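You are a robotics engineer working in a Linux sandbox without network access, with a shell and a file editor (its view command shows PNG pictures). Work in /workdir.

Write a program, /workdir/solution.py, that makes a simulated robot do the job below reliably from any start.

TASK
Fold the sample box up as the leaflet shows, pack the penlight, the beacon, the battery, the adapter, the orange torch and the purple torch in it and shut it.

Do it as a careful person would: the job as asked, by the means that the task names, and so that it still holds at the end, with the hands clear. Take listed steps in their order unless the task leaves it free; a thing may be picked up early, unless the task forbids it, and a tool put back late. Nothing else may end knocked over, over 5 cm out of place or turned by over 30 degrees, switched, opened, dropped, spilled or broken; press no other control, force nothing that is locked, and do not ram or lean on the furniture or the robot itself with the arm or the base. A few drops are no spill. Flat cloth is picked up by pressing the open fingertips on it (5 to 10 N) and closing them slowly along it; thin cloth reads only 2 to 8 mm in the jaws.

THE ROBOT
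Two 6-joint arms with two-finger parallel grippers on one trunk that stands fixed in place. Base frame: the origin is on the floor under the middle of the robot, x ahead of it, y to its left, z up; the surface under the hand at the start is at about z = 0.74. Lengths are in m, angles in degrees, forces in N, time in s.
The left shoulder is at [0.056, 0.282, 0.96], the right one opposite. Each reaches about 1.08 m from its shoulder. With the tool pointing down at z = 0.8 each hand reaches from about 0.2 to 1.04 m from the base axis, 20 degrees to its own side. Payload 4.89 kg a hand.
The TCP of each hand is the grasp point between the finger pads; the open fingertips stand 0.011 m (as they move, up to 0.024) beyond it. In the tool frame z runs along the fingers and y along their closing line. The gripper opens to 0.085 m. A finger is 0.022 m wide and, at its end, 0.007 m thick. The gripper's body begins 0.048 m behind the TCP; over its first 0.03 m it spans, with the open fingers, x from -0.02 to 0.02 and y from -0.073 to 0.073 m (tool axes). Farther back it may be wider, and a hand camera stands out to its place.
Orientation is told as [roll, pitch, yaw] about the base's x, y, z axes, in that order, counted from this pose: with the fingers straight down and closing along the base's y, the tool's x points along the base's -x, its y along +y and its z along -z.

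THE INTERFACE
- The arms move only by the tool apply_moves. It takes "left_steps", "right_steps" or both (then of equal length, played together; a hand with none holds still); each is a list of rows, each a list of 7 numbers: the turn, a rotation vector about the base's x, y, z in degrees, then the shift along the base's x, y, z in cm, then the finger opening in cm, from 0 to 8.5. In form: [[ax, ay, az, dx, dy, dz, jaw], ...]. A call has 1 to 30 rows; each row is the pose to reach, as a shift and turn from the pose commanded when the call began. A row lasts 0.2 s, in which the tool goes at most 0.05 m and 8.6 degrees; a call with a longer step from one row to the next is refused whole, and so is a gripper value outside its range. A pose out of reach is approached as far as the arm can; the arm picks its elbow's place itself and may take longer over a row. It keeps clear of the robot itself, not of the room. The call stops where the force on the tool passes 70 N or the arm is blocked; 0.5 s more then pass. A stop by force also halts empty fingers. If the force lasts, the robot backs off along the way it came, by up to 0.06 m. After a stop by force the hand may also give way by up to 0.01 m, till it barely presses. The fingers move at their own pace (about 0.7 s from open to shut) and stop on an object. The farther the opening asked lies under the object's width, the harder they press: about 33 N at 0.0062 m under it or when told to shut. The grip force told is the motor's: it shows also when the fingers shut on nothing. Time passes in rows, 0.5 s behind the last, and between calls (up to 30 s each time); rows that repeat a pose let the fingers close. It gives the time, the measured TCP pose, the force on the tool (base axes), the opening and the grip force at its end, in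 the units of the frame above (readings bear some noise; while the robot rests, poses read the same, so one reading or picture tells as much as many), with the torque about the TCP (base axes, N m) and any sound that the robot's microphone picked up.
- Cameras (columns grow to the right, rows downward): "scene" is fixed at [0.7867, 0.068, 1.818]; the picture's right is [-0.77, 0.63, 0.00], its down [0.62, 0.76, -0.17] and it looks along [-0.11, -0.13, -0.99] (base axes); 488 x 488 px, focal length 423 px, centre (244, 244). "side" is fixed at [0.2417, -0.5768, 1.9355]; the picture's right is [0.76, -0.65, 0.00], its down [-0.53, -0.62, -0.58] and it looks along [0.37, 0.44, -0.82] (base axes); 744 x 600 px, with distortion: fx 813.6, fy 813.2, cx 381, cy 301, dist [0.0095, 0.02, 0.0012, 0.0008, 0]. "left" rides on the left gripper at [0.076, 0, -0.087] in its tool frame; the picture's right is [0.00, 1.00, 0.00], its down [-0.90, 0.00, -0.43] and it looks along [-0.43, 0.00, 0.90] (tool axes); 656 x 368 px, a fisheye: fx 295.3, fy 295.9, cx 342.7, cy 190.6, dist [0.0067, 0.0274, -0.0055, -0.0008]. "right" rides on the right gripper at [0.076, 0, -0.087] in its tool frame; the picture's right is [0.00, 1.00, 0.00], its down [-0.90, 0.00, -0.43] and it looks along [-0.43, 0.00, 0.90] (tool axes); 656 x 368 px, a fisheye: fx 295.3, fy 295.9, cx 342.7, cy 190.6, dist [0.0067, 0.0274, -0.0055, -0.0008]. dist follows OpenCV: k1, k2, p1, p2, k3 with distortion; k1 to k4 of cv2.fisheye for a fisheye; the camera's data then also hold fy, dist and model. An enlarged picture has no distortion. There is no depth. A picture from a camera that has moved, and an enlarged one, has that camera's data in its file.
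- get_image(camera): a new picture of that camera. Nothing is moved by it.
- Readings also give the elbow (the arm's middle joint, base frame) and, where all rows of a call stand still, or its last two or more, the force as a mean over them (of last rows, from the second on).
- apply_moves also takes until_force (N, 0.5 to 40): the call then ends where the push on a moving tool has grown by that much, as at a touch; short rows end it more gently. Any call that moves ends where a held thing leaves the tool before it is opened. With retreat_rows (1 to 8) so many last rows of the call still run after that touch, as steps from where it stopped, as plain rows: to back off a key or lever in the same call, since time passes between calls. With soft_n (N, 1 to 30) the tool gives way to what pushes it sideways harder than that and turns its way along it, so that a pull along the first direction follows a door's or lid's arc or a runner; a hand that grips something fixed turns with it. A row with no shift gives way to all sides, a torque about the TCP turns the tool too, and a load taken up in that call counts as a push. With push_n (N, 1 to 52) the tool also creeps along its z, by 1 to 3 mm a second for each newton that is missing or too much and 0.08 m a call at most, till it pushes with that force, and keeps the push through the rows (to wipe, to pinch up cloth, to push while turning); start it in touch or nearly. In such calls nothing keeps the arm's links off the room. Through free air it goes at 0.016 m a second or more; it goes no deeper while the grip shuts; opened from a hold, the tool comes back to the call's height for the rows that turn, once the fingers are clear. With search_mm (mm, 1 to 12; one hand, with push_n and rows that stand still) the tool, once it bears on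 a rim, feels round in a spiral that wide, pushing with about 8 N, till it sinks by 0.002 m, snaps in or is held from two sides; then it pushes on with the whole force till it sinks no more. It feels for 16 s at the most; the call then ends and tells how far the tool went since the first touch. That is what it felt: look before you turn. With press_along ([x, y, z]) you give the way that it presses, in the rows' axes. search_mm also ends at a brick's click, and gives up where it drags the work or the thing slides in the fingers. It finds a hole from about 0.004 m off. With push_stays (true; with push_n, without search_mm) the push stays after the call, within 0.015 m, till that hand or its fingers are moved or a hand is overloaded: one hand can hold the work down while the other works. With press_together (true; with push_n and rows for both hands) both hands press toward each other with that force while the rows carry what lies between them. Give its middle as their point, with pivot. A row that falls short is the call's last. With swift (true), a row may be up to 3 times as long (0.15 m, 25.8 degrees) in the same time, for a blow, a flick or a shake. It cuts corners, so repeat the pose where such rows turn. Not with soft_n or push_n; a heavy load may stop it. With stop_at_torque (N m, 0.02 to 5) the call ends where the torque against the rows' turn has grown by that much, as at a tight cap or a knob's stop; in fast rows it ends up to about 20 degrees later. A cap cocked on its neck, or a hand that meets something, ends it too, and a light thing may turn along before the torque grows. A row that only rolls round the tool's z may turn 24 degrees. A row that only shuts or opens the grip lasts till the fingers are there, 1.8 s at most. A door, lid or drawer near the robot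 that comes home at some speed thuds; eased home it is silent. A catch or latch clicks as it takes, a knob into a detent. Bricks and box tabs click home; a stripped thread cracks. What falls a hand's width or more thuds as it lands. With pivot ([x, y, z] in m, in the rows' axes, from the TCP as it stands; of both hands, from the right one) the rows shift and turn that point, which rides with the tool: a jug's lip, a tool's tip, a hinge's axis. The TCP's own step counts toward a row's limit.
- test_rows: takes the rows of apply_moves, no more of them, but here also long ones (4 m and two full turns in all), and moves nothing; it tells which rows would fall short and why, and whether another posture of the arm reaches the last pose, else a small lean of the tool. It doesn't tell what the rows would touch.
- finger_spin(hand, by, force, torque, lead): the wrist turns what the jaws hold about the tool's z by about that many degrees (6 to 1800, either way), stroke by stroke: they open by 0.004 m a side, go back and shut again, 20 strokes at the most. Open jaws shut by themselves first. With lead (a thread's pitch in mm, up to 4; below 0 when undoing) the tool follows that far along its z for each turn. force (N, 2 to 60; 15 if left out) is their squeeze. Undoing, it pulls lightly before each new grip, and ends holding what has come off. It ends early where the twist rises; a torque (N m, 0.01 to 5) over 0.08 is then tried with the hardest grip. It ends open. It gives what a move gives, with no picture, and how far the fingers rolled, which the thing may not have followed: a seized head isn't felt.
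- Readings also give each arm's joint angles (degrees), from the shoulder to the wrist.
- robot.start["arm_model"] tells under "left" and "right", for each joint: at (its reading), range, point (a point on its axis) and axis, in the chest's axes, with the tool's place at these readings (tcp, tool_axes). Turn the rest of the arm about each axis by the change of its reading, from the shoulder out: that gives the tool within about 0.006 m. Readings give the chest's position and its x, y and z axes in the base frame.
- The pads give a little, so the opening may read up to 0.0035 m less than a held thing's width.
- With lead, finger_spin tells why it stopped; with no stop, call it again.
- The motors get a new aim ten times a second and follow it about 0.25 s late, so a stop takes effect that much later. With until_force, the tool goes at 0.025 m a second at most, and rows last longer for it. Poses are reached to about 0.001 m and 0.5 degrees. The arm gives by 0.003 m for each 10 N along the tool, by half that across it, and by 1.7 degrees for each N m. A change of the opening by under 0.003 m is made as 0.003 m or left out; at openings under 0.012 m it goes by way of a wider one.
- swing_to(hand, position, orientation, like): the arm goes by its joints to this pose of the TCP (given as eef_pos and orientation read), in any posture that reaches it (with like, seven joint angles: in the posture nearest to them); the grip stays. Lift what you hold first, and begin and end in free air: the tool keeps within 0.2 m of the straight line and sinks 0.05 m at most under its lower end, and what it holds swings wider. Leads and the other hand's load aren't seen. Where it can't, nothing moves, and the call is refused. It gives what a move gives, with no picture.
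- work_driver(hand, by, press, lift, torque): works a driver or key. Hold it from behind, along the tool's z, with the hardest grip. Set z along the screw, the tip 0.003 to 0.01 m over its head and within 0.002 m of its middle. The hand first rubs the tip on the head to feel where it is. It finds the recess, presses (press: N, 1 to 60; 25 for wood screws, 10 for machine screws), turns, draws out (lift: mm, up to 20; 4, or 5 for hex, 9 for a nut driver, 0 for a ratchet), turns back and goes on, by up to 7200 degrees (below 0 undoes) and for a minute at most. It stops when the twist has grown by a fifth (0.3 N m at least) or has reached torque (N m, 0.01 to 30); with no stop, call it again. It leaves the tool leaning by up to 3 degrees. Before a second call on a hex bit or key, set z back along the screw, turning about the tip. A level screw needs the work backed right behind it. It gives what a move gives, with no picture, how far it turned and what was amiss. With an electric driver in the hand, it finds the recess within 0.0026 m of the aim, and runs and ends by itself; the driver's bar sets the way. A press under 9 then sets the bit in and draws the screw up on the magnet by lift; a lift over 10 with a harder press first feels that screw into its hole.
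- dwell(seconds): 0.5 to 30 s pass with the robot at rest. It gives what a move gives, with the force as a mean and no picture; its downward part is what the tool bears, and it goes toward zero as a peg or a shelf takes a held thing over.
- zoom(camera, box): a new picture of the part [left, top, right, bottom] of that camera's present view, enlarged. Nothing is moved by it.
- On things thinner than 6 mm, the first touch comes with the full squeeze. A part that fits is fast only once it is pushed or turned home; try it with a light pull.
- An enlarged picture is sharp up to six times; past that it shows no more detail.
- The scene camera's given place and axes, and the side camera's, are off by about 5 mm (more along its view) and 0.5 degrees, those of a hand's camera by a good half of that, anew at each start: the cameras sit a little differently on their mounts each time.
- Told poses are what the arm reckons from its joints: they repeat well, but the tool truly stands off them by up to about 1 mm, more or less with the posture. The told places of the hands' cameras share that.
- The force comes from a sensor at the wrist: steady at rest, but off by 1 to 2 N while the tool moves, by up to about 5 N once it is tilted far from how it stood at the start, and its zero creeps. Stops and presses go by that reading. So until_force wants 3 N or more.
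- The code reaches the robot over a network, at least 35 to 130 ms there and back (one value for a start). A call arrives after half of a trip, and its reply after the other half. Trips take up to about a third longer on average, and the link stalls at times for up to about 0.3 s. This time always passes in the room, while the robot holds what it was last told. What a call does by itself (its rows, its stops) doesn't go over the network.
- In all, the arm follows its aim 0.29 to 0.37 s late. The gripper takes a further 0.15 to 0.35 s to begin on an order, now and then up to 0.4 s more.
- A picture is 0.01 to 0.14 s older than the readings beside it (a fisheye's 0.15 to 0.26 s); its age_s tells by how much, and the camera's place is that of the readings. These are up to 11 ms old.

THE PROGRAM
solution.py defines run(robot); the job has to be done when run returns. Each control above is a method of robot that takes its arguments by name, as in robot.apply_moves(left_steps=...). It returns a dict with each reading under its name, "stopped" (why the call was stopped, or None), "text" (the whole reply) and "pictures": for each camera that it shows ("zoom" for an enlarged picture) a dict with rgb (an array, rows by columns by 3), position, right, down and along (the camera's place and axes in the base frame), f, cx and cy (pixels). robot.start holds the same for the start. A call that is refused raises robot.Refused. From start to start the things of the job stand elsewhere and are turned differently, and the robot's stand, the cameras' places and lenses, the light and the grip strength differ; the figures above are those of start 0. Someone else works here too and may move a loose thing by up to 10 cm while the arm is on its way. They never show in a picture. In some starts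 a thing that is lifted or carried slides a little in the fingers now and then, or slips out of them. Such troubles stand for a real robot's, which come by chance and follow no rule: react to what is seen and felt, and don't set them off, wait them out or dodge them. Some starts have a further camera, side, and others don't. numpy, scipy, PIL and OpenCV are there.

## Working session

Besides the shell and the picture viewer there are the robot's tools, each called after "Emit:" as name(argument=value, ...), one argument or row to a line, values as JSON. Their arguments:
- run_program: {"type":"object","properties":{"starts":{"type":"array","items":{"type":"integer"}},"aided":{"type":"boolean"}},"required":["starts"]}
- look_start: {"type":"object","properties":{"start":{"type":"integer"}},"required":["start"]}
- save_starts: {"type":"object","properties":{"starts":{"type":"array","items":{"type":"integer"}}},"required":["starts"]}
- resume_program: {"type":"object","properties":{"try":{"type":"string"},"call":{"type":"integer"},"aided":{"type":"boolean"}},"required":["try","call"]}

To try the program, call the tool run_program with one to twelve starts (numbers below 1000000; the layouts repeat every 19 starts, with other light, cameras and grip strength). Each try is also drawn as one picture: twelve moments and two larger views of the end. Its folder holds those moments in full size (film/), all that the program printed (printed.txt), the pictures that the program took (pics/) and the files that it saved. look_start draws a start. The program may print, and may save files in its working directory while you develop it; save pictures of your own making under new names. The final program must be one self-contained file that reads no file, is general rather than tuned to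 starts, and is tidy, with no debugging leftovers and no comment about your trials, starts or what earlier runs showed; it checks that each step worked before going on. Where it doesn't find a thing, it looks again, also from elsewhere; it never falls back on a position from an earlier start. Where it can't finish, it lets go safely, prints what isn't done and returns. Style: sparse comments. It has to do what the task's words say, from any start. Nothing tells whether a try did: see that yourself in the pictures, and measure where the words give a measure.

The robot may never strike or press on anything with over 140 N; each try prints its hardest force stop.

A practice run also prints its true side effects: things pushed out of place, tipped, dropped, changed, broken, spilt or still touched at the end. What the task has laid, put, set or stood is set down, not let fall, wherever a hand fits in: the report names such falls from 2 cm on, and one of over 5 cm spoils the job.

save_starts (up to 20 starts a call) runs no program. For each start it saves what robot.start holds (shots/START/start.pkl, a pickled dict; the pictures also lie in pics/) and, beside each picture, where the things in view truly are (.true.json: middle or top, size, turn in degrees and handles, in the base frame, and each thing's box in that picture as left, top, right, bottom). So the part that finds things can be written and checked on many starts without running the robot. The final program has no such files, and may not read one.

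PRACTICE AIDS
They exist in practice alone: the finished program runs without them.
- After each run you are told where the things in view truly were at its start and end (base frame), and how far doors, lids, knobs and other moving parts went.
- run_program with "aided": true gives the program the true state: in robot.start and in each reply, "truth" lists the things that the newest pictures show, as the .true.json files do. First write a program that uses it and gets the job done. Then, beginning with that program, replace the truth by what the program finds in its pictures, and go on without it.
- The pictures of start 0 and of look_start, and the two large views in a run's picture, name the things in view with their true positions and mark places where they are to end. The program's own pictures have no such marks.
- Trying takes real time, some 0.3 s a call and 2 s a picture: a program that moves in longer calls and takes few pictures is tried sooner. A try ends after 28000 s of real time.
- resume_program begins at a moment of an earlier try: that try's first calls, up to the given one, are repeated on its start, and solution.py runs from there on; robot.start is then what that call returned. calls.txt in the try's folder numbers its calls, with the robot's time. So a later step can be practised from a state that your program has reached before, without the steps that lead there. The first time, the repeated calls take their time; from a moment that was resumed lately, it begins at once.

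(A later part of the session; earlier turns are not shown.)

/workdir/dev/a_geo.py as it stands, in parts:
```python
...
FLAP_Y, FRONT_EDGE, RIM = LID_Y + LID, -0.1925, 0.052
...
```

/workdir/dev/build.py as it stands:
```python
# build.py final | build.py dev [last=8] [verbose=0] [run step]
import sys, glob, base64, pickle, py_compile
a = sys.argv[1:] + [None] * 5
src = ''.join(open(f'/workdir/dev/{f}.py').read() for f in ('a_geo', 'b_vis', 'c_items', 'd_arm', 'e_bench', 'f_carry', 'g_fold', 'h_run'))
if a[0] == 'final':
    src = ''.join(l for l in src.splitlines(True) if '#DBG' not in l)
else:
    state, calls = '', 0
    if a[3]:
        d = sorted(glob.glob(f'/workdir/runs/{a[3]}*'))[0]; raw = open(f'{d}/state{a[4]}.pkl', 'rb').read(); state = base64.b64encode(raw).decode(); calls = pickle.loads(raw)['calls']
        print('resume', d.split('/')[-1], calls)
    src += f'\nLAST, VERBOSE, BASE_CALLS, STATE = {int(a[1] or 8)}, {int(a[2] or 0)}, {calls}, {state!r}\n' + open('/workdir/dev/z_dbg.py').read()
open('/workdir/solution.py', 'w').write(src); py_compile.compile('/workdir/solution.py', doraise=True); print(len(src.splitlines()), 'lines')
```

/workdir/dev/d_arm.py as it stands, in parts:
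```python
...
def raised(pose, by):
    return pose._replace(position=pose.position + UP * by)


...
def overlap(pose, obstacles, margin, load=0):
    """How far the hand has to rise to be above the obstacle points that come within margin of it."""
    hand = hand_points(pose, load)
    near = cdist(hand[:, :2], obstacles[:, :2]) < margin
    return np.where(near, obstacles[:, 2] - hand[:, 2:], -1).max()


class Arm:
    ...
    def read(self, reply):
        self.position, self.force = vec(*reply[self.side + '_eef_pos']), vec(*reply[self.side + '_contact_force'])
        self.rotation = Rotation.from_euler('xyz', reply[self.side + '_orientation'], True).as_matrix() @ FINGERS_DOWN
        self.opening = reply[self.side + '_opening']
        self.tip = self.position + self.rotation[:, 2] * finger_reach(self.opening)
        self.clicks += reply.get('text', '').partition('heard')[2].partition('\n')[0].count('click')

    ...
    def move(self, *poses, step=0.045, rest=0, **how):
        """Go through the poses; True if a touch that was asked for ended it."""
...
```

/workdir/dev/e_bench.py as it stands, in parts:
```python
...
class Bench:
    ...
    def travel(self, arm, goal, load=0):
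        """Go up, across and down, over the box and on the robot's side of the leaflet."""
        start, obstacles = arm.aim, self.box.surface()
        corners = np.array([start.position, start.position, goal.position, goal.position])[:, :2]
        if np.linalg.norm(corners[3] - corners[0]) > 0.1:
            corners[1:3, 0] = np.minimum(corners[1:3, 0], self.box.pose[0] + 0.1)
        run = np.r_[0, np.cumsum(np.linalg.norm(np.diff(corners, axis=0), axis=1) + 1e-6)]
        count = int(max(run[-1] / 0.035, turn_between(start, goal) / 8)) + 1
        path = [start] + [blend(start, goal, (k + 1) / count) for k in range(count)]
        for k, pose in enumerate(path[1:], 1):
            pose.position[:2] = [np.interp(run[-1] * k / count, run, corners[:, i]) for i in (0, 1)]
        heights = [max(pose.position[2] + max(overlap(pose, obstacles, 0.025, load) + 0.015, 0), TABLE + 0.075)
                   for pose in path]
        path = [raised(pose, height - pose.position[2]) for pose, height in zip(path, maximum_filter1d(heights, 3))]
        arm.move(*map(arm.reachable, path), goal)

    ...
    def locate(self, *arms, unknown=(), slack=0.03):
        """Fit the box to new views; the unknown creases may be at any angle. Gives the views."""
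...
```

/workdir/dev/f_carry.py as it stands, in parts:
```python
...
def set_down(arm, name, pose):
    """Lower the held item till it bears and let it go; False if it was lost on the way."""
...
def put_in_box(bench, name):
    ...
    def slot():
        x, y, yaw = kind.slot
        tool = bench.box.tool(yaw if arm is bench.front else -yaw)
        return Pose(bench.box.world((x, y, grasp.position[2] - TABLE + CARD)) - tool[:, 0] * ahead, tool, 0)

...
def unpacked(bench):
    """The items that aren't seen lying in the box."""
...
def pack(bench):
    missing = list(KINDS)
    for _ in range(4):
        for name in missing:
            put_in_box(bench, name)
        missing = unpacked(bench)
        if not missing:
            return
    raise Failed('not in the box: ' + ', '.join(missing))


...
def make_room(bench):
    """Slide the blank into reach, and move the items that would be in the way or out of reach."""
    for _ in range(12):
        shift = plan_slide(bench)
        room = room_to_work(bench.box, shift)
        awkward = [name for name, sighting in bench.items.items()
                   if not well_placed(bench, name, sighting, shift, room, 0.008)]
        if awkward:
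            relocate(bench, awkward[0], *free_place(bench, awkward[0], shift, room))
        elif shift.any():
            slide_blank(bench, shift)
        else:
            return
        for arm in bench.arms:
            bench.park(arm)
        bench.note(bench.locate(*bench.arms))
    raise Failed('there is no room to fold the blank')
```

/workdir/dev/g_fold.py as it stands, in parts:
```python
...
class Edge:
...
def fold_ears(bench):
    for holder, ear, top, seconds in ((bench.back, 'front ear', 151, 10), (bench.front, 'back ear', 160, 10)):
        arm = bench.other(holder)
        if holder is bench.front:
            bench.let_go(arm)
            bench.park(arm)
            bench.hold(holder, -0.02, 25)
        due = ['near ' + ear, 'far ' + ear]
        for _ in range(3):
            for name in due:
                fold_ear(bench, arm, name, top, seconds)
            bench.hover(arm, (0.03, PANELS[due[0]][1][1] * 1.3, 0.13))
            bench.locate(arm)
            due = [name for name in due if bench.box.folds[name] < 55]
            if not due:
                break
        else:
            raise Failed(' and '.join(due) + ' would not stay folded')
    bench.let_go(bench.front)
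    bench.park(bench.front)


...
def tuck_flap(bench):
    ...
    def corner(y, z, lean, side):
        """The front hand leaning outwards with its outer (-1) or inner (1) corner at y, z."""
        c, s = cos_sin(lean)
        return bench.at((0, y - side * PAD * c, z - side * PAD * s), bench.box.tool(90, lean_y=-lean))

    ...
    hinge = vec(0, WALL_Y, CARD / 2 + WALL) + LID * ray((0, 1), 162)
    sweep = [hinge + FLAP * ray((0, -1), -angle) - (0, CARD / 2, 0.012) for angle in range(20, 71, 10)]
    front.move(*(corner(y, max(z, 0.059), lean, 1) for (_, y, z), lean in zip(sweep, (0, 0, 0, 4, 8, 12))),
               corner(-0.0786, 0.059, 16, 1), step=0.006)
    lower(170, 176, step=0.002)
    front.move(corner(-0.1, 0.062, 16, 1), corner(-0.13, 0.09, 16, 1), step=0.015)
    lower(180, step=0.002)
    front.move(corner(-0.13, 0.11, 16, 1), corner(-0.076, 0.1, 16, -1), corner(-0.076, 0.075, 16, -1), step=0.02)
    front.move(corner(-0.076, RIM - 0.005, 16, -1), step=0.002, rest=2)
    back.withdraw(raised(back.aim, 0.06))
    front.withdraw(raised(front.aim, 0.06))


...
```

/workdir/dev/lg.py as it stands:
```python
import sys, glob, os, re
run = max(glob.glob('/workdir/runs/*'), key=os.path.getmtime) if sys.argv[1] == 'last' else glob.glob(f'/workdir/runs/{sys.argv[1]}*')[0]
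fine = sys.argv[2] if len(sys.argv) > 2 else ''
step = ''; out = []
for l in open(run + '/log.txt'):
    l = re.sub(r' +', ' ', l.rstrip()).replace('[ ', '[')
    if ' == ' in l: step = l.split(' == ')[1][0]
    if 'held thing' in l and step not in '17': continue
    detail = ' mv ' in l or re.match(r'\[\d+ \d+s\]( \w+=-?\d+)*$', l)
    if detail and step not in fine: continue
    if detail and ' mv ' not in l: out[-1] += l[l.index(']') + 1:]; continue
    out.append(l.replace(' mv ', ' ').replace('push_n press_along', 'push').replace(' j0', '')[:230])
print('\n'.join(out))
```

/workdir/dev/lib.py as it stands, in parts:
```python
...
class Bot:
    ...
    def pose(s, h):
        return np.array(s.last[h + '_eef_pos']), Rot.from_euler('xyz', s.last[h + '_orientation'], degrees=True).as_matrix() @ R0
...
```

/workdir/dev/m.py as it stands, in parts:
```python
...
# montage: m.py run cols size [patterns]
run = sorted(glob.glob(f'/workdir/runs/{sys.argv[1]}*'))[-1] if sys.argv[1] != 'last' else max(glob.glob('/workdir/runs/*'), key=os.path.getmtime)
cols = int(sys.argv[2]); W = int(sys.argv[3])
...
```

```bash
cd /workdir/dev; python3 lg.py last 8 | sed 's/ fbe=94//; s/ fs=90//; s/ front=89//; s/ inner=92//; s/ nbe=94//; s/ ns=90//; s/ top=87//; s/ nfe=90//; s/ ffe=90//'
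```

```text
[201 392s] == 6 raising the back wall and the lid
[207 403s] locate [628.3 -184.6 -5.1] err [0.4 -0.6] m351 c1 top=90/87 inner=90/92 flap=47/nan nbe=96/94 nw=93/nan fbe=95/94 fw=94/nan
[218 432s] locate [627.8 -184.8 -5.4] err [-0.2 0.2] m322 c2 top=90/87 inner=90/92 back=25/nan flap=51/nan nbe=96/94 nw=93/nan fbe=95/nan fw=96/nan
[227 458s] locate [627.8 -184.9 -5.6] err [-1.1 -1. ] m305 c1 top=90/87 inner=90/92 back=38/nan lid=1/nan flap=44/nan nbe=96/94 nw=94/nan fbe=95/nan fw=95/nan
[228 460s] == 7 packing
[232 467s] found penlight [651.4 298.6] err [0.4 -3.4] size [121.6 19. ] slant 0.35 doubt 0.3
[235 472s] picked penlight left w17.7
[238 478s] locate [628.8 -185. -5. ] err [-0.1 -1. ] m198 c3 back=39/39 lid=0/-0 flap=44/nan nbe=96/94 nw=95/92 fbe=95/94 fw=95/94
[242 485s] set penlight True dz 0.0 w26.4
[245 491s] found beacon [883.2 321.3] err [-0.8 -0.7] size [43. 41.5] slant 0.37 doubt 0.5
[248 498s] picked beacon left w44.0
[251 506s] locate [626.6 -185.3 -5.4] err [-2.3 -1.5] m97 c0 top=90/87 inner=90/92 back=39/39 lid=0/nan flap=44/nan nbe=96/94 nw=95/nan fbe=95/94 fw=95/nan
[255 512s] set beacon True dz -1.0 w53.2
[258 519s] found battery [760.5 246.6] err [2.5 3.6] size [45.9 28. ] slant 0.34 doubt 0.1
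[261 524s] picked battery left w26.0
[264 530s] locate [627.2 -184.7 -5.5] err [-1.8 -0.9] m94 c1 top=90/87 inner=90/92 back=41/39 lid=-1/nan flap=44/nan nbe=96/94 nw=95/nan fbe=98/94 fw=95/nan
[268 538s] set battery True dz -0.3 w34.8
[272 547s] found adapter [808. -492.4] err [-6. 12.6] size [45.5 36. ] slant 0.38 doubt 0.0
[275 552s] picked adapter right w34.0
[276 556s] STOP stopped in row 13 (right hand): the held thing left the tool; the commanded pose is now the measured one
[279 559s] locate [629. -183. -5.2] err [-0.1 1. ] m158 c0 top=90/87 inner=90/92 back=38/39 lid=2/nan flap=44/nan nbe=96/94 nw=95/nan fbe=97/94 fw=98/nan
[280 560s] set adapter False dz -30.0 w0.0
[283 564s] found orange torch [546.6 -459.3] err [3.6 2.7] size [67.6 31.2] slant 0.35 doubt 0.8
[286 570s] picked orange torch right w26.0
[289 574s] locate [629. -183.3 -5.2] err [-0.1 0.7] m242 c1 top=90/87 inner=90/92 back=41/39 lid=5/nan flap=44/nan nbe=96/94 nw=94/nan fbe=97/94 fw=98/nan
[293 581s] set orange torch True dz -1.2 w34.8
[296 585s] found purple torch [648.4 -478.1] err [3.4 2.9] size [69.8 31.9] slant 0.34 doubt 0.1
[299 591s] picked purple torch right w26.0
[302 595s] locate [628. -183.1 -5.3] err [-1.1 0.8] m143 c2 top=90/87 inner=90/92 back=39/39 lid=0/nan flap=44/nan nbe=96/94 nw=94/nan fbe=95/94 fw=95/94
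[306 602s] set purple torch True dz -0.0 w34.8
[309 605s] locate [627.8 -183. -5.3] err [-1.3 0.9] m195 c4 top=90/87 inner=90/92 back=36/nan lid=3/nan flap=44/44 nbe=96/94 nw=93/nan fbe=96/94 fw=93/nan
[312 608s] locate [628. -183.4 -5.3] err [-1. 0.5] m153 c0 top=90/87 inner=90/92 back=35/nan lid=4/nan flap=44/44 nbe=96/94 nw=93/nan fbe=98/94 fw=93/nan
[315 611s] locate [628.9 -183.2 -5.1] err [-0.1 0.8] m286 c4 top=90/87 inner=90/92 back=36/39 lid=3/nan flap=45/44 nbe=96/94 nw=93/nan fbe=98/94 fw=94/nan
[315 611s] unpacked ['adapter'] ada[46.2 -178.4 11. ] bat[39.9 -19.3 11. ] bea[8.1 -56.3 16. ] pen[-1.8 65.3 12. ] tor[-40.2 23.7 14. ] tor[32.2 22.2 14. ]
[329 634s] found adapter [666.4 -355.4] err [7.4 9.6] size [45.1 35.3] slant 0.34 doubt 0.0
[332 639s] picked adapter right w34.0
[335 643s] locate [628.6 -183.1 -5.3] err [-0.5 0.9] m165 c0 top=90/87 inner=90/92 back=35/39 lid=9/nan flap=45/nan nbe=96/94 nw=93/nan fbe=98/94 fw=94/nan
[339 650s] set adapter True dz 3.5 w42.8
[342 652s] locate [627.9 -183.3 -5.2] err [-1.1 0.6] m191 c7 top=90/87 inner=90/92 back=36/nan lid=3/nan flap=46/44 nbe=96/94 nw=93/nan fbe=97/94 fw=92/nan
[342 652s] unpacked [] ada[-44.2 -20.8 14. ] bat[41. -19.1 11. ] bea[9.2 -56.1 16. ] pen[-0.9 65.5 12. ] tor[-39.7 28.8 14. ] tor[33.2 22.4 14. ]
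[342 652s] == 8 shutting the box
[343 656s] r 14 tip [-0.2 -98.9 150. ] f [-0.2 0.6 0.1]
[345 657s] locate [628.1 -183. -5.5] err [-1. 0.9] m131 c0 top=90/87 inner=90/92 back=36/nan lid=3/nan flap=46/44 nbe=96/94 nw=93/nan fbe=97/94 fw=92/nan
[346 659s] r 4 tip [0.2 -89.1 122.3] f [1.2 0.6 1. ] flap=44
[348 660s] r 4 tip [-0. -79.3 69. ] f [2.6 0.8 0.6] flap=44
[350 662s] r 5 tip [0.2 -79.3 59.7] f [3.1 0.8 1.2] until_force
[351 664s] r 5 tip [0.2 -79.3 59.3] f [-0.3 1.2 14.7] push push_stays
[352 665s] l 4 tip [-15.1 384.5 217.1] f [0.4 -0.2 -0.7] flap=44
[354 667s] l 4 tip [-7.5 364.2 170.3] f [-0.3 -1.3 -0.5] flap=44
[356 668s] l 4 tip [-2.5 344.4 124.6] f [0.1 -1.7 -1.7] flap=44 nw=92
[358 670s] l 3 tip [-0.6 334.9 89.6] f [0.5 -1.4 -2.2] fw=94 flap=44
[360 671s] l 3 tip [-0.9 274.5 90.4] f [0.4 -1. -1.6]
[361 677s] l 25 tip [-1. 36.2 84.9] f [0.3 1.1 1.1]
[362 680s] r 12 tip [0.3 -147. 73.7] f [0.2 -0.2 0.5]
[363 681s] l 3 tip [-0.8 29.8 70.1] f [-0.1 0.3 0.5] back=91 fw=94 flap=44 lid=74 nw=92
[365 683s] r 4 tip [-0.4 -128. 77. ] f [-0.3 -0.9 0.4] back=91 fw=94 flap=44 lid=74 nw=92
[367 684s] r 4 tip [-0.7 -118.3 68.7] f [-1.1 -1.7 0.6] back=90 fw=94 flap=59 lid=74 nw=92
[369 686s] r 4 tip [-0.4 -105.4 56.8] f [0.7 -2. 1.2] back=86 fw=94 flap=74 lid=79 nw=92
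[371 687s] r 3 tip [-0.8 -89.8 55.3] f [1.9 -3.5 0.4] back=86 fw=94 flap=97 lid=76 nw=92
[373 689s] l 4 tip [-0.4 28.9 65.3] f [-2.3 2.9 7. ] back=87 fw=94 flap=97 lid=82 nw=92
[375 690s] l 2 tip [-0. 28. 62.7] f [-0.6 4.3 8.8] back=87 fw=94 flap=96 lid=85 nw=92
[377 692s] r 5 tip [-0.4 -140.8 86.4] f [1.2 0.3 0.3]
[378 693s] l 2 tip [-0.6 26.7 56.2] f [1.3 -1.1 2.8] back=87 fw=93 flap=88 lid=91 nbe=89 nw=91
[380 695s] r 8 tip [-0.8 -64.8 77.5] f [1.2 0.5 0.7]
[381 697s] r 4 tip [-0.3 -65.1 69.6] f [0.4 0.6 0.6] back=87 flap=88 lid=92 nbe=89 nw=91
[383 698s] r 4 tip [-0.2 -65. 61.3] f [1.2 0.2 0.3] back=87 flap=88 lid=92 nbe=89 nw=91
[385 700s] r 4 tip [-0.3 -65. 53.6] f [1. 0.7 1.7] back=88 flap=87 lid=93 nbe=89 nw=91
[387 702s] r 4 tip [-0.3 -65. 49.7] f [0.9 0.5 1.1] back=88 flap=85 lid=94 nbe=89 nw=91
[389 703s] l 6 tip [-0.4 27.1 115. ] f [-0.4 0.3 -0.8]
[390 705s] r 6 tip [-0.7 -64.9 109.8] f [0.7 0.6 0.2]
[391 709s] l 14 tip [-20.4 399.7 240.3] f [0.5 -0.3 0.5]
[392 712s] r 14 tip [-20.2 -300.6 179.7] f [-0.1 0.4 0.4]
[396 714s] locate [629.3 -183.4 -5.2] err [0.2 0.6] m625 c0 top=90/87 inner=90/92 back=89/nan lid=91/94 flap=90/85
[396 714s] done
```

View /workdir/runs/047_start1/film.png

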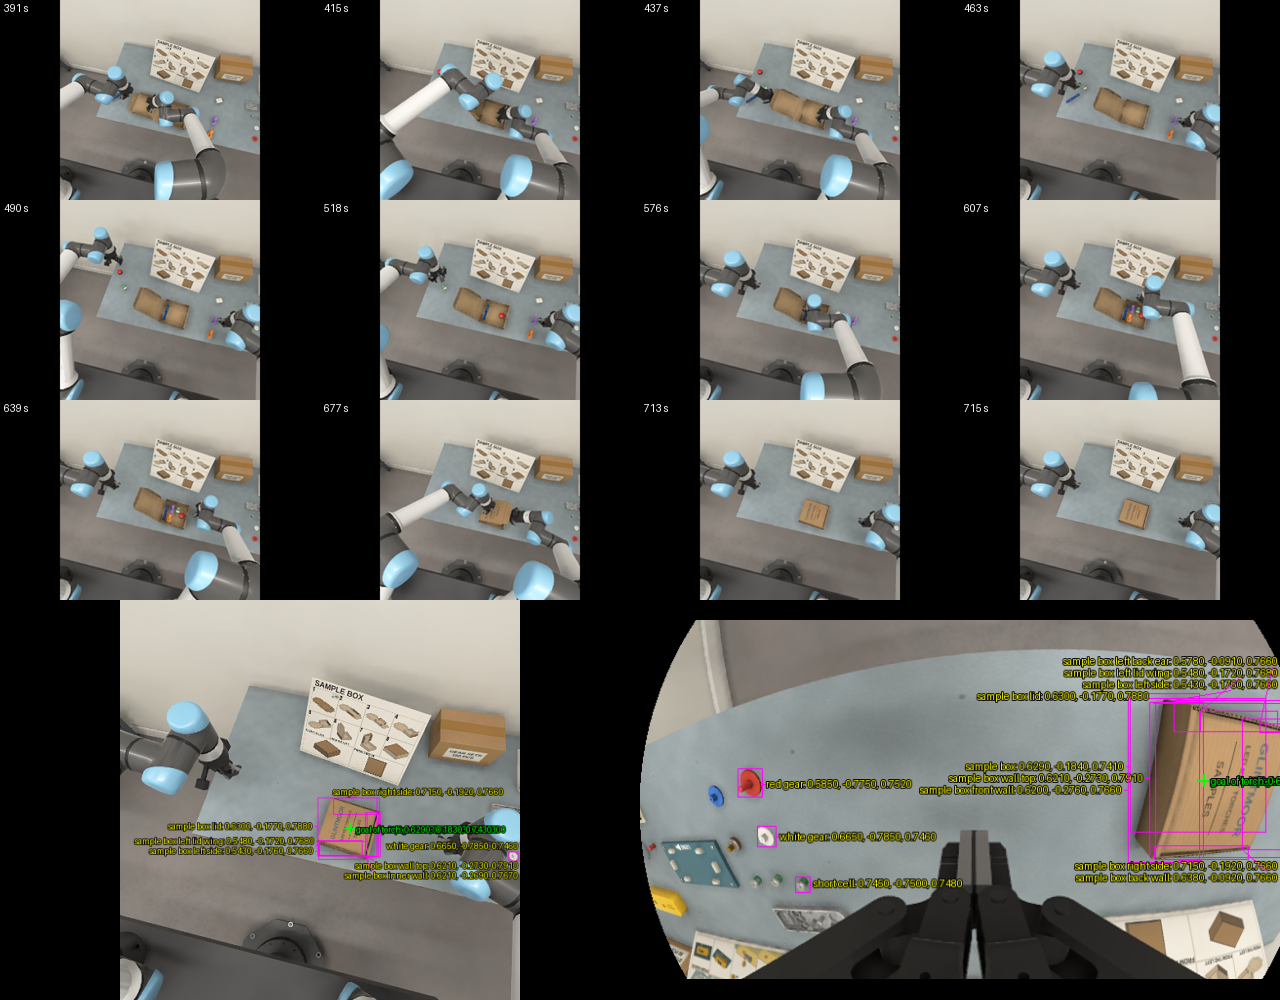

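```bash
cd /workdir/dev; sed -n '/\[269 /,/\[281 /p' ../runs/047_start1/log.txt | cut -c1-200; ls ../runs/047_start1/pics | grep -v json | grep -v side | tr '\n' ' '
```

```text
[269 541s]   mv l 16 tip [-19.6 399.9 240.2] f [ 0.2 -0.3  0.5] j0
[270 546s]   mv r 18 tip [ 219.9 -292.5  130.6] f [-0.1 -0.   0.2] j58
[272 547s] found adapter [ 808.  -492.4] err [-6.  12.6] size [45.5 36. ] slant 0.38 doubt 0.0
[273 548s]   mv r 5 tip [ 210.2 -288.2   36.3] f [-0.1 -0.2  0.8] j58
[274 551s]   mv r 8 tip [ 209.7 -288.7    6.1] f [ 0.2 -0.3  0.7] j58 until_force
[275 552s]   mv r 2 tip [ 209.6 -288.8    3.8] f [ 0.1 -0.3  0.5] j34
[275 552s] picked adapter right w34.0
[276 556s] STOP stopped in row 13 (right hand): the held thing left the tool; the commanded pose is now the measured one
[276 556s]   mv r 18 tip [  23.5 -116.7   68.8] f [-0.5 -0.1  0.2] j0
[277 558s]   mv r 6 tip [-34.6 -20.2  85.5] f [-0.2  0.5  0.2] j0
[279 559s] locate [ 629.  -183.    -5.2] err [-0.1  1. ] m158 c0 top=90/87 inner=90/92 back=38/39 lid=2/nan flap=44/nan nbe=96/94 nw=95/nan fbe=97/94 fw=98/nan
[280 560s]   mv r 4 tip [-34.4 -19.9  35.4] f [-0.6  0.   0.8] j0
[280 560s] set adapter False dz -30.0 w0.0
[281 563s]   mv r 10 tip [ -59.1 -283.3  129.2] f [-0.5  0.1  0.6] j49
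251_left.png 263_left.png 273_left.png 279_left.png 285_left.png 293_left.png 299_left.png 307_left.png 313_left.png 322_right.png 329_right.png 333_right.png 339_right.png 347_right.png 353_right.png 360_right.png 364_right.png 367_right.png 370_right.png 374_left.png 378_right.png 381_right.png 388_right.png 395_right.png 398_right.png 449_left.png 451_right.png 
```

```bash
cd /workdir/dev; python3 - <<'E'
s=open('g_fold.py').read()
s=s.replace("front.move(corner(-0.076, RIM - 0.005, 16, -1), step=0.002, rest=2)","front.move(corner(-0.076, RIM - 0.001, 16, -1), step=0.002, rest=2)")
open('g_fold.py','w').write(s)
s=open('f_carry.py').read()
s=s.replace('''    bench.locate(arm)
    bench.travel(arm, raised(slot(), 0.03), kind.patch[0] / 2)
    set_down(arm, name, slot())
''','''    bench.locate(*bench.arms)
    bench.travel(arm, raised(slot(), 0.03), kind.patch[0] / 2)
    return set_down(arm, name, slot())
''')
s=s.replace('''        for name in missing:
            put_in_box(bench, name)
''','''        for name in missing:
            for _ in range(3):
                if put_in_box(bench, name) or name not in unpacked(bench):
                    break
''')
open('f_carry.py','w').write(s)
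s=open('e_bench.py').read()
s=s.replace("max(overlap(pose, obstacles, 0.025, load) + 0.015, 0)","max(overlap(pose, obstacles, 0.025, load) + 0.015 + 0.008 * (load > 0), 0)")
open('e_bench.py','w').write(s)
E
cat > lg.py <<'E'
import sys, glob, os, re
# lg.py RUN|last[N] [steps with moves] [steps to show at all]
runs = sorted(glob.glob('/workdir/runs/*'))
a = sys.argv[1]
runs = runs[-int(a[4:] or 1):] if a.startswith('last') else glob.glob(f'/workdir/runs/{a}*')
fine = sys.argv[2] if len(sys.argv) > 2 else ''
only = sys.argv[3] if len(sys.argv) > 3 else '012345678'
for run in runs:
    print('#####', run.split('/')[-1]); step = ''; out = []; last = {}
    for l in open(run + '/log.txt'):
        l = re.sub(r' +', ' ', l.rstrip()).replace('[ ', '[')
        if ' == ' in l: step = l.split(' == ')[1][0]; l = l[:l.index(' == ') + 5]
        if 'held thing' in l and step not in '17': continue
        detail = ' mv ' in l or re.match(r'\[\d+ \d+s\]( \w+=-?\d+)*$', l)
        if detail and step not in fine: continue
        if step not in only and 'FAILED' not in l and 'STOP' not in l: continue
        if detail and ' mv ' not in l:
            for k, v in re.findall(r'(\w+)=(-?\d+)', l):
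                if last.get(k) != v: out[-1] += f' {k}={v}'; last[k] = v
            continue
        if 'locate' in l:
            def keep(m):
                k, a, b = m.groups(); old = last.get('L' + k); last['L' + k] = int(a)
                return m.group(0).replace('/nan', '') if old is None or abs(old - int(a)) > 3 or b != 'nan' and abs(int(a) - int(b)) > 4 else ''
            l = re.sub(r' (\w+)=(-?\d+)/(-?\w+)', keep, l)
        l = re.sub(r'stopped in row|; the commanded pose.*|\(the readings.*', '', l)
        out.append(l.replace(' mv ', ' ').replace('push_n press_along', 'push').replace(' j0', '')[:260])
    print('\n'.join(out))
E
python3 build.py dev 8 1
```

```text
1298 lines
```

Emit:
run_program(
  starts=[5,12,3],
  aided=true,
)

```text
start 5: the program ran to its end; ended at 152 s after 93 calls; force stops 0; side effects: none; picture: runs/048_start5/film.png
truly, at the start (base frame, m): sample box middle [0.764, -0.169, 0.741], turned -19.0 degrees; penlight middle [0.729, 0.263, 0.749], turned -85.0 degrees; sample box inside top [0.764, -0.167, 0.743], turned -19.0 degrees; beacon middle [0.647, 0.1, 0.753], turned 21.0 degrees; battery middle [0.959, 0.237, 0.748], turned -12.0 degrees; adapter middle [0.975, -0.218, 0.751], turned 65.0 degrees; torch middle [0.648, -0.426, 0.751], turned -24.0 degrees; torch middle [0.889, -0.458, 0.751], turned 33.0 degrees; sample box inner wall middle [0.707, -0.331, 0.741], turned to 0.0 degrees (shut 90.0, open 0.0); sample box wall top middle [0.716, -0.305, 0.741], turned to -0.0 degrees (shut 90.0, open 0.0); sample box left front ear middle [0.62, -0.243, 0.741], turned to -0.0 degrees (shut 90.0, open 0.0); sample box front wall middle [0.725, -0.279, 0.741], turned to -0.0 degrees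 (shut 90.0, open 0.0); sample box right front ear middle [0.829, -0.317, 0.741], turned to -0.0 degrees (shut 90.0, open 0.0); sample box left lid wing middle [0.745, 0.082, 0.741], turned to 0.0 degrees (shut 90.0, open 0.0); sample box left side middle [0.659, -0.132, 0.741], turned to 0.0 degrees (shut 90.0, open 0.0); sample box right side middle [0.869, -0.206, 0.741], turned to 0.0 degrees (shut 90.0, open 0.0)
truly, at the end (base frame, m): sample box middle [0.718, -0.067, 0.742], turned -23.0 degrees; penlight middle [0.668, 0.34, 0.749], turned 5.0 degrees; sample box inside top [0.719, -0.065, 0.743], turned -23.0 degrees; beacon middle [0.922, 0.316, 0.753], turned 21.0 degrees; battery middle [0.947, 0.257, 0.748], turned -56.0 degrees; adapter middle [0.975, -0.23, 0.751], turned 65.0 degrees; torch middle [0.648, -0.426, 0.751], turned -24.0 degrees; torch middle [0.889, -0.458, 0.751], turned 33.0 degrees; sample box inner wall middle [0.651, -0.225, 0.742], turned to -0.1 degrees (shut 90.0, open 0.0); sample box wall top middle [0.662, -0.199, 0.742], turned to -0.1 degrees (shut 90.0, open 0.0); sample box front wall middle [0.673, -0.174, 0.742], turned to 0.1 degrees (shut 90.0, open 0.0); sample box left front ear middle [0.57, -0.131, 0.742], turned to 0.3 degrees (shut 90.0, open 0.0); sample box right front ear middle [0.774, -0.218, 0.742], turned to 0.2 degrees (shut 90.0, open 0.0); sample box lid flap middle [0.849, 0.24, 0.742], turned to 0.0 degrees (shut 90.0, open 0.0); sample box left side middle [0.616, -0.023, 0.742], turned to 1.3 degrees (shut 90.0, open 0.0); sample box left lid wing middle [0.716, 0.185, 0.742], turned to 0.8 degrees (shut 90.0, open 0.0)
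truly, parts that move: sample box inner wall turns from 90 (shut) to 0 (open) degrees: 0 at the start, -0.1 to 0 on the way, -0.1 at the end; sample box wall top turns from 90 (shut) to 0 (open) degrees: -0 at the start, -0.1 to -0 on the way, -0.1 at the end; sample box left front ear turns from 90 (shut) to 0 (open) degrees: -0 at the start, -0 to 0.3 on the way, 0.3 at the end; sample box front wall turns from 90 (shut) to 0 (open) degrees: -0 at the start, -0 to 0.1 on the way, 0.1 at the end; sample box right front ear turns from 90 (shut) to 0 (open) degrees: -0 at the start, -0 to 0.2 on the way, 0.2 at the end; sample box left lid wing turns from 90 (shut) to 0 (open) degrees: 0 at the start, 0 to 0.8 on the way, 0.8 at the end; sample box left side turns from 90 (shut) to 0 (open) degrees: 0 at the start, 0 to 1.3 on the way, 1.3 at the end; sample box right side turns from 90 (shut) to 0 (open) degrees: 0 at the start, 0 to 0.5 on the way, 0.5 at the end
FAILED making room there is no room for the penlight

start 12: the program ran to its end; ended at 186 s after 113 calls; force stops 1, the hardest at 70 N; side effects: none; picture: runs/048_start12/film.png
truly, at the start (base frame, m): sample box middle [0.833, 0.017, 0.741], turned 174.0 degrees; penlight middle [0.594, 0.262, 0.749], turned -65.0 degrees; sample box inside top [0.833, 0.015, 0.743], turned 174.0 degrees; beacon middle [0.857, 0.293, 0.753], turned -135.0 degrees; battery middle [0.67, 0.259, 0.748], turned 176.0 degrees; adapter middle [1.003, -0.288, 0.751], turned 92.0 degrees; torch middle [0.606, -0.407, 0.751], turned -13.0 degrees; torch middle [0.864, -0.373, 0.751], turned -27.0 degrees; sample box right front ear middle [0.734, 0.145, 0.741], turned to -0.0 degrees (shut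 90.0, open 0.0); sample box lid flap middle [0.8, -0.315, 0.741], turned to 0.0 degrees (shut 90.0, open 0.0); sample box inner wall middle [0.85, 0.188, 0.741], turned to 0.0 degrees (shut 90.0, open 0.0); sample box wall top middle [0.847, 0.16, 0.741], turned to -0.0 degrees (shut 90.0, open 0.0); sample box right lid wing middle [0.71, -0.202, 0.741], turned to 0.0 degrees (shut 90.0, open 0.0); sample box front wall middle [0.845, 0.133, 0.741], turned to -0.0 degrees (shut 90.0, open 0.0); sample box right side middle [0.723, 0.028, 0.741], turned to 0.0 degrees (shut 90.0, open 0.0); sample box lid middle [0.811, -0.209, 0.741], turned to 0.0 degrees (shut 90.0, open 0.0)
truly, at the end (base frame, m): sample box middle [0.743, 0.064, 0.741], turned 175.0 degrees; penlight middle [0.602, 0.271, 0.749], turned -110.0 degrees; sample box inside top [0.743, 0.062, 0.743], turned 175.0 degrees; beacon middle [0.857, 0.293, 0.753], turned -135.0 degrees; battery middle [0.68, 0.304, 0.748], turned 177.0 degrees; adapter middle [0.984, -0.317, 0.751], turned 90.0 degrees; torch middle [0.606, -0.407, 0.751], turned -13.0 degrees; torch middle [0.864, -0.373, 0.751], turned -27.0 degrees; sample box right side middle [0.632, 0.074, 0.742], turned to 0.1 degrees (shut 90.0, open 0.0); sample box back wall middle [0.732, -0.052, 0.742], turned to 0.2 degrees (shut 90.0, open 0.0); sample box left side middle [0.854, 0.054, 0.742], turned to 0.6 degrees (shut 90.0, open 0.0); sample box right front ear middle [0.643, 0.191, 0.742], turned to 0.5 degrees (shut 90.0, open 0.0); sample box right back ear middle [0.622, -0.041, 0.742], turned to 1.4 degrees (shut 90.0, open 0.0); sample box front wall middle [0.753, 0.18, 0.742], turned to 0.2 degrees (shut 90.0, open 0.0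); sample box left back ear middle [0.843, -0.062, 0.742], turned to 0.7 degrees (shut 90.0, open 0.0); sample box wall top middle [0.756, 0.207, 0.742], turned to -0.1 degrees (shut 90.0, open 0.0)
truly, parts that move: sample box right front ear turns from 90 (shut) to 0 (open) degrees: -0 at the start, -0 to 0.5 on the way, 0.5 at the end; sample box lid flap turns from 90 (shut) to 0 (open) degrees: 0 at the start, 0 to 0 on the way, 0 at the end; sample box inner wall turns from 90 (shut) to 0 (open) degrees: 0 at the start, -0.1 to 0 on the way, -0.1 at the end; sample box wall top turns from 90 (shut) to 0 (open) degrees: -0 at the start, -0.1 to -0 on the way, -0.1 at the end; sample box right lid wing turns from 90 (shut) to 0 (open) degrees: 0 at the start, 0 to 0.1 on the way, 0.1 at the end; sample box front wall turns from 90 (shut) to 0 (open) degrees: -0 at the start, -0 to 0.4 on the way, 0.2 at the end; sample box right side turns from 90 (shut) to 0 (open) degrees: 0 at the start, 0 to 0.5 on the way, 0.1 at the end; sample box lid turns from 90 (shut) to 0 (open) degrees: 0 at the start, -0.2 to 0 on the way, -0 at the end
FAILED folding up the sides the left arm stopped: stopped in row 5 (right hand): the force on the tool passed its limit at 70 N (the readings are from after the stop); the commanded pose is now the measured one

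start 3: the program ran to its end; ended at 48 s after 29 calls; force stops 1, the hardest at 70 N; side effects: none; picture: runs/048_start3/film.png
truly, at the start (base frame, m): sample box middle [0.706, -0.067, 0.741], turned 10.0 degrees; penlight middle [0.785, 0.412, 0.749], turned -69.0 degrees; sample box inside top [0.706, -0.066, 0.743], turned 10.0 degrees; beacon middle [0.911, 0.068, 0.753], turned 17.0 degrees; battery middle [0.951, 0.232, 0.748], turned -19.0 degrees; adapter middle [0.958, -0.056, 0.751], turned 109.0 degrees; torch middle [0.641, -0.299, 0.751], turned -34.0 degrees; torch middle [0.847, -0.324, 0.751], turned 33.0 degrees; sample box left front ear middle [0.617, -0.202, 0.741], turned to -0.0 degrees (shut 90.0, open 0.0); sample box inner wall middle [0.735, -0.237, 0.741], turned to 0.0 degrees (shut 90.0, open 0.0); sample box wall top middle [0.731, -0.209, 0.741], turned to -0.0 degrees (shut 90.0, open 0.0); sample box front wall middle [0.726, -0.182, 0.741], turned to -0.0 degrees (shut 90.0, open 0.0); sample box lid flap middle [0.648, 0.261, 0.741], turned to 0.0 degrees (shut 90.0, open 0.0); sample box left side middle [0.596, -0.087, 0.741], turned to 0.0 degrees (shut 90.0, open 0.0); sample box lid middle [0.667, 0.156, 0.741], turned to 0.0 degrees (shut 90.0, open 0.0); sample box right lid wing middle [0.766, 0.177, 0.741], turned to 0.0 degrees (shut 90.0, open 0.0)
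truly, at the end (base frame, m): sample box middle [0.71, -0.067, 0.741], turned 10.0 degrees; penlight middle [0.785, 0.412, 0.749], turned -69.0 degrees; sample box inside top [0.71, -0.065, 0.743], turned 10.0 degrees; beacon middle [0.911, 0.068, 0.753], turned 17.0 degrees; battery middle [0.951, 0.232, 0.748], turned -19.0 degrees; adapter middle [0.958, -0.056, 0.751], turned 109.0 degrees; torch middle [0.641, -0.299, 0.751], turned -34.0 degrees; torch middle [0.847, -0.324, 0.751], turned 33.0 degrees; sample box left side middle [0.601, -0.086, 0.742], turned to 0.1 degrees (shut 90.0, open 0.0); sample box back wall middle [0.689, 0.048, 0.742], turned to 0.2 degrees (shut 90.0, open 0.0); sample box right side middle [0.819, -0.047, 0.742], turned to 0.2 degrees (shut 90.0, open 0.0); sample box left front ear middle [0.622, -0.202, 0.742], turned to 0.3 degrees (shut 90.0, open 0.0); sample box left back ear middle [0.58, 0.027, 0.742], turned to 0.9 degrees (shut 90.0, open 0.0); sample box front wall middle [0.731, -0.181, 0.742], turned to 0.2 degrees (shut 90.0, open 0.0); sample box right back ear middle [0.799, 0.067, 0.742], turned to 0.4 degrees (shut 90.0, open 0.0); sample box wall top middle [0.736, -0.209, 0.742], turned to -0.0 degrees (shut 90.0, open 0.0)
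truly, parts that move: sample box left front ear turns from 90 (shut) to 0 (open) degrees: -0 at the start, -0 to 0.3 on the way, 0.3 at the end; sample box inner wall turns from 90 (shut) to 0 (open) degrees: 0 at the start, 0 to 0 on the way, -0 at the end; sample box wall top turns from 90 (shut) to 0 (open) degrees: -0 at the start, -0 to -0 on the way, -0 at the end; sample box front wall turns from 90 (shut) to 0 (open) degrees: -0 at the start, -0 to 0.2 on the way, 0.2 at the end; sample box lid flap turns from 90 (shut) to 0 (open) degrees: 0 at the start, 0 to 0 on the way, 0 at the end; sample box left side turns from 90 (shut) to 0 (open) degrees: 0 at the start, 0 to 0.1 on the way, 0.1 at the end; sample box lid turns from 90 (shut) to 0 (open) degrees: 0 at the start, 0 to 0 on the way, 0 at the end; sample box right lid wing turns from 90 (shut) to 0 (open) degrees: 0 at the start, 0 to 0 on the way, 0 at the end
FAILED folding up the sides the right arm stopped: stopped in row 5 (left hand): the force on the tool passed its limit at 70 N (the readings are from after the stop); the commanded pose is now the measured one
```

```bash
cd /workdir/dev; python3 lg.py last3
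```

```text
##### 048_start12
[0 0s] == 0
[18 25s] locate [833. 17.4 174.3] err [-0.1 -0.4] m3078 c13
[18 25s] mounts [array([0.9, 0.4, 10.6, -0.2, 0. , 0.1]), array([-0.8, 2.6, 5. , -0.3, 0.1, 0.3])] items ['penlight', 'beacon', 'battery', 'adapter', 'orange torch', 'purple torch']
[18 25s] == 1
[22 33s] found penlight [594.1 257.9] err [0.1 -4.1] size [122. 19.1] slant 0.36 doubt 0.5
[25 39s] picked penlight left w17.7
[29 46s] set penlight True dz 0.3 w26.4
[29 46s] relocated penlight [600. 268.] -45
[34 53s] locate [833. 17.2 174.3] err [-0. -0.2] m906 c5
[37 57s] found battery [674. 258.3] err [4. -0.7] size [45.8 27.9] slant 0.35 doubt 0.2
[40 63s] picked battery left w26.0
[44 70s] set battery True dz 0.2 w35.2
[44 70s] relocated battery [684. 304.] 0
[49 74s] locate [833.2 17.2 174.3] err [0.2 -0.2] m899 c5
[52 80s] found adapter [1001.7 -291.6] err [-1.3 -3.6] size [43.4 32.8] slant 0.37 doubt 1.2
[55 86s] picked adapter right w35.5
[59 93s] set adapter True dz -0.8 w44.5
[59 93s] relocated adapter [984. -296.] 0
[64 99s] locate [833.4 17.4 174.3] err [0.4 -0.5] m902 c4
[67 104s] found adapter [984.7 -295.8] err [-1.3 -2.8] size [40.4 32.8] slant 0.37 doubt 3.6
[70 111s] picked adapter right w34.8
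[74 118s] set adapter True dz 0.4 w43.5
[74 118s] relocated adapter [984. -320.] 0
[79 124s] locate [833.5 17.3 174.2] err [0.4 -0.4] m912 c4
[84 138s] STOP  3 (left hand): the held thing left the tool
[85 139s] slid [-100. 50.]
[91 146s] locate [753.6 58.3 174.9] err [0.6 -0.4] m930 c3
[96 157s] STOP  3 (left hand): the held thing left the tool
[97 158s] slid [-20. 10.]
[102 164s] locate [737.5 64.9 175.1] err [0.5 0. ] m922 c4
[102 164s] == 2
[108 175s] locate [737.7 65.6 175.1] err [-0.4 -0.6] m193 c2
[111 181s] STOP  5 (right hand): the force on the tool passed its limit at 70 N 
[111 181s] FAILED the left arm stopped:  5 (right hand): the force on the tool passed its limit at 70 N 
##### 048_start3
[0 0s] == 0
[18 25s] locate [705.4 -67.8 10. ] err [-0.7 -0.7] m3254 c13
[18 25s] mounts [array([0.5, -0.7, -1.1, -0.1, 0.2, -0.1]), array([-0.5, 3.4, -3.6, 0.1, 0.1, -0.2])] items ['penlight', 'beacon', 'battery', 'orange torch', 'purple torch']
[18 25s] == 1
[18 25s] == 2
[24 38s] locate [705.1 -68.5 9.9] err [-0.9 -0.3] m213 c4
[27 44s] STOP  5 (left hand): the force on the tool passed its limit at 70 N 
[27 44s] FAILED the right arm stopped:  5 (left hand): the force on the tool passed its limit at 70 N 
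##### 048_start5
[0 0s] == 0
[18 25s] locate [764.8 -169.4 -19.3] err [0.8 -0.1] m3133 c15
[18 25s] mounts [array([-2.3, 0.5, 2.5, 0.3, 0. , 0.1]), array([0.3, 3. , 0.1, -0.2, 0.1, -0.1])] items ['penlight', 'beacon', 'battery', 'adapter', 'orange torch', 'purple torch']
[18 25s] == 1
[22 33s] found penlight [727.6 259.8] err [-1.4 -3.2] size [120.8 19.2] slant 0.36 doubt 0.0
[25 39s] picked penlight left w17.7
[29 48s] set penlight True dz -0.3 w26.4
[29 48s] relocated penlight [672. 340.] 90
[34 52s] locate [764.8 -169. -19.3] err [0.7 0.2] m937 c6
[37 56s] found beacon [649. 99.8] err [2. -0.2] size [43. 41.5] slant 0.35 doubt 0.5
[40 63s] picked beacon left w44.1
[44 71s] set beacon True dz -0.8 w53.6
[44 71s] relocated beacon [924. 316.] 0
[49 76s] locate [764.9 -169.1 -19.3] err [0.9 0.2] m937 c4
[52 79s] found battery [959.8 237.5] err [0.8 0.5] size [49.6 28. ] slant 0.39 doubt 0.0
[55 86s] picked battery left w26.4
[59 93s] set battery True dz 0.2 w35.2
[59 93s] relocated battery [948. 256.] -45
[64 97s] locate [764.8 -169.1 -19.3] err [0.8 0.1] m932 c4
[67 103s] found adapter [976.1 -226.1] err [1.1 -8.1] size [44.4 34.7] slant 0.42 doubt 0.0
[70 110s] picked adapter right w34.8
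[74 117s] set adapter True dz -0.2 w43.1
[74 117s] relocated adapter [972. -236.] 0
[79 123s] locate [764.7 -169.1 -19.3] err [0.7 0.2] m935 c6
[84 138s] STOP  3 (right hand): the held thing left the tool
[85 139s] slid [-50. 150.]
[91 147s] locate [719. -66.9 -23. ] err [0.8 0.5] m739 c15
[91 147s] FAILED there is no room for the penlight ['make_room:879', 'free_place:856']
```

```bash
cd /workdir/dev; sed -n '/\[80 /,/\[86 /p;/\[103 /,/\[112 /p' ../runs/048_start12/log.txt | cut -c1-130;  sed -n '/\[80 /,/\[86 /p' ../runs/048_start5/log.txt | cut -c1-130; sed -n '/\[19 /,/\[27 /p' ../runs/048_start3/log.txt | cut -c1-130; python3 - <<'E'
import cv2,numpy as np,glob
ims=[cv2.imread(sorted(glob.glob(f'/workdir/runs/048_start{n}/film/*.png'))[-1]) for n in (5,12,3)]
print([i.shape for i in ims])
cv2.imwrite('/workdir/tmp/a.png',np.hstack([cv2.resize(i,(488,488)) for i in ims]))
E
```

```text
[80 127s]   mv l 13 tip [-0.5 50.1 17.2] f [-0.  -0.1  0.6] j50
[81 129s]   mv l 6 tip [-0.2 50.1  4.2] f [ 0.4 -0.4  1. ] j50 until_force
[82 131s]   mv l 5 tip [-0.3 50.7  3.3] f [-4.7 -0.7 19.7] j53 push_n press_along
[83 136s]   mv l 21 tip [-114.     6.1  -12.3] f [ 2.2 -0.1  6.9] j87 push_n press_along
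[84 138s] STOP stopped in row 3 (left hand): the held thing left the tool; the commanded pose is now the measured one
[84 138s]   mv l 5 tip [-115.5    6.    13.4] f [-0.1 -0.2 -0.2] j53
[85 139s]   mv l 4 tip [-114.5    5.8   45.3] f [ 0.1 -0.4 -0.5] j50
[85 139s] slid [-100.   50.]
[86 142s]   mv l 12 tip [ -20.5 -299.9  180. ] f [-0.1  0.3  0.3] j0
[103 168s]   mv r 14 tip [-0.8  7.8 17.9] f [-1.   0.2  0.2] j30
[104 169s]   mv r 6 tip [-0.8  8.2  8.4] f [-0.8  0.2  1.2] j30 until_force
[105 171s]   mv r 5 tip [1.1 8.1 7.3] f [-8.7  2.6 47.6] j34 push_n press_along push_stays
[106 174s]   mv l 8 tip [  19.5 -122.4  139.8] f [-0.5 -0.2  0.6] j0
[108 175s] locate [737.7  65.6 175.1] err [-0.4 -0.6] m193 c2
[109 178s]   mv l 8 tip [-150.9   -5.3    8.7] f [ 0.2 -0.4  0.7] j0
[110 180s]   mv l 7 tip [-150.3   -5.8    1.5] f [0.  0.3 1. ] j0 until_force
[111 181s] STOP stopped in row 5 (right hand): the force on the tool passed its limit at 70 N (the readings are from after the sto
[111 181s]   mv l 5 tip [-141.9   -6.3    1.7] f [1.5 0.2 1.9] j0 push_n press_along
[111 181s] FAILED the left arm stopped: stopped in row 5 (right hand): the force on the tool passed its limit at 70 N (the reading
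[112 184s]   mv l 5 tip [-143.9   -4.8  101.2] f [ 0.2 -0.1 -0.5] j0
[80 126s]   mv r 13 tip [-0.2 50.3 17.5] f [-0.6  0.4  0.6] j50
[81 128s]   mv r 6 tip [-0.1 50.3  3.3] f [-1.   0.3  1.7] j50 until_force
[82 130s]   mv r 5 tip [ 0.  50.7  2.5] f [-6.6 -1.4 20.4] j51 push_n press_along
[83 137s]   mv r 29 tip [-102.5  186.3    2.6] f [ 5.4 -5.6 20.5] j52 push_n press_along
[84 138s] STOP stopped in row 3 (right hand): the held thing left the tool; the commanded pose is now the measured one
[84 138s]   mv r 5 tip [-106.6  187.2   39.2] f [-0.2  0.  -0.2] j40
[85 139s]   mv r 3 tip [-103.3  187.2   66.1] f [0.1 0.  0.2] j50
[85 139s] slid [-50. 150.]
[86 142s]   mv l 9 tip [-20.6 400.5 239.6] f [-0.1 -0.   0. ] j0
[19 29s]   mv l 14 tip [ 0.   7.8 18.4] f [ 0.6  0.2 -1.4] j30
[20 31s]   mv l 6 tip [-0.   8.   8.6] f [ 0.9 -1.2 -0.4] j30 until_force
[21 32s]   mv l 5 tip [1.2 7.9 7.5] f [-6.1  4.1 46.6] j35 push_n press_along push_stays
[22 37s]   mv r 14 tip [  19.7 -122.4  140. ] f [ 0.2  0.3 -0.1] j0
[24 38s] locate [705.1 -68.5   9.9] err [-0.9 -0.3] m213 c4
[25 41s]   mv r 8 tip [-150.5   -5.1    9.6] f [-0.3  0.1  0.5] j0
[26 43s]   mv r 7 tip [-149.9   -4.6    0.3] f [-0.6 -0.4  1.7] j0 until_force
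[27 44s] STOP stopped in row 5 (left hand): the force on the tool passed its limit at 70 N (the readings are from after the stop);
[(400, 640, 3), (400, 640, 3), (400, 640, 3)]
```

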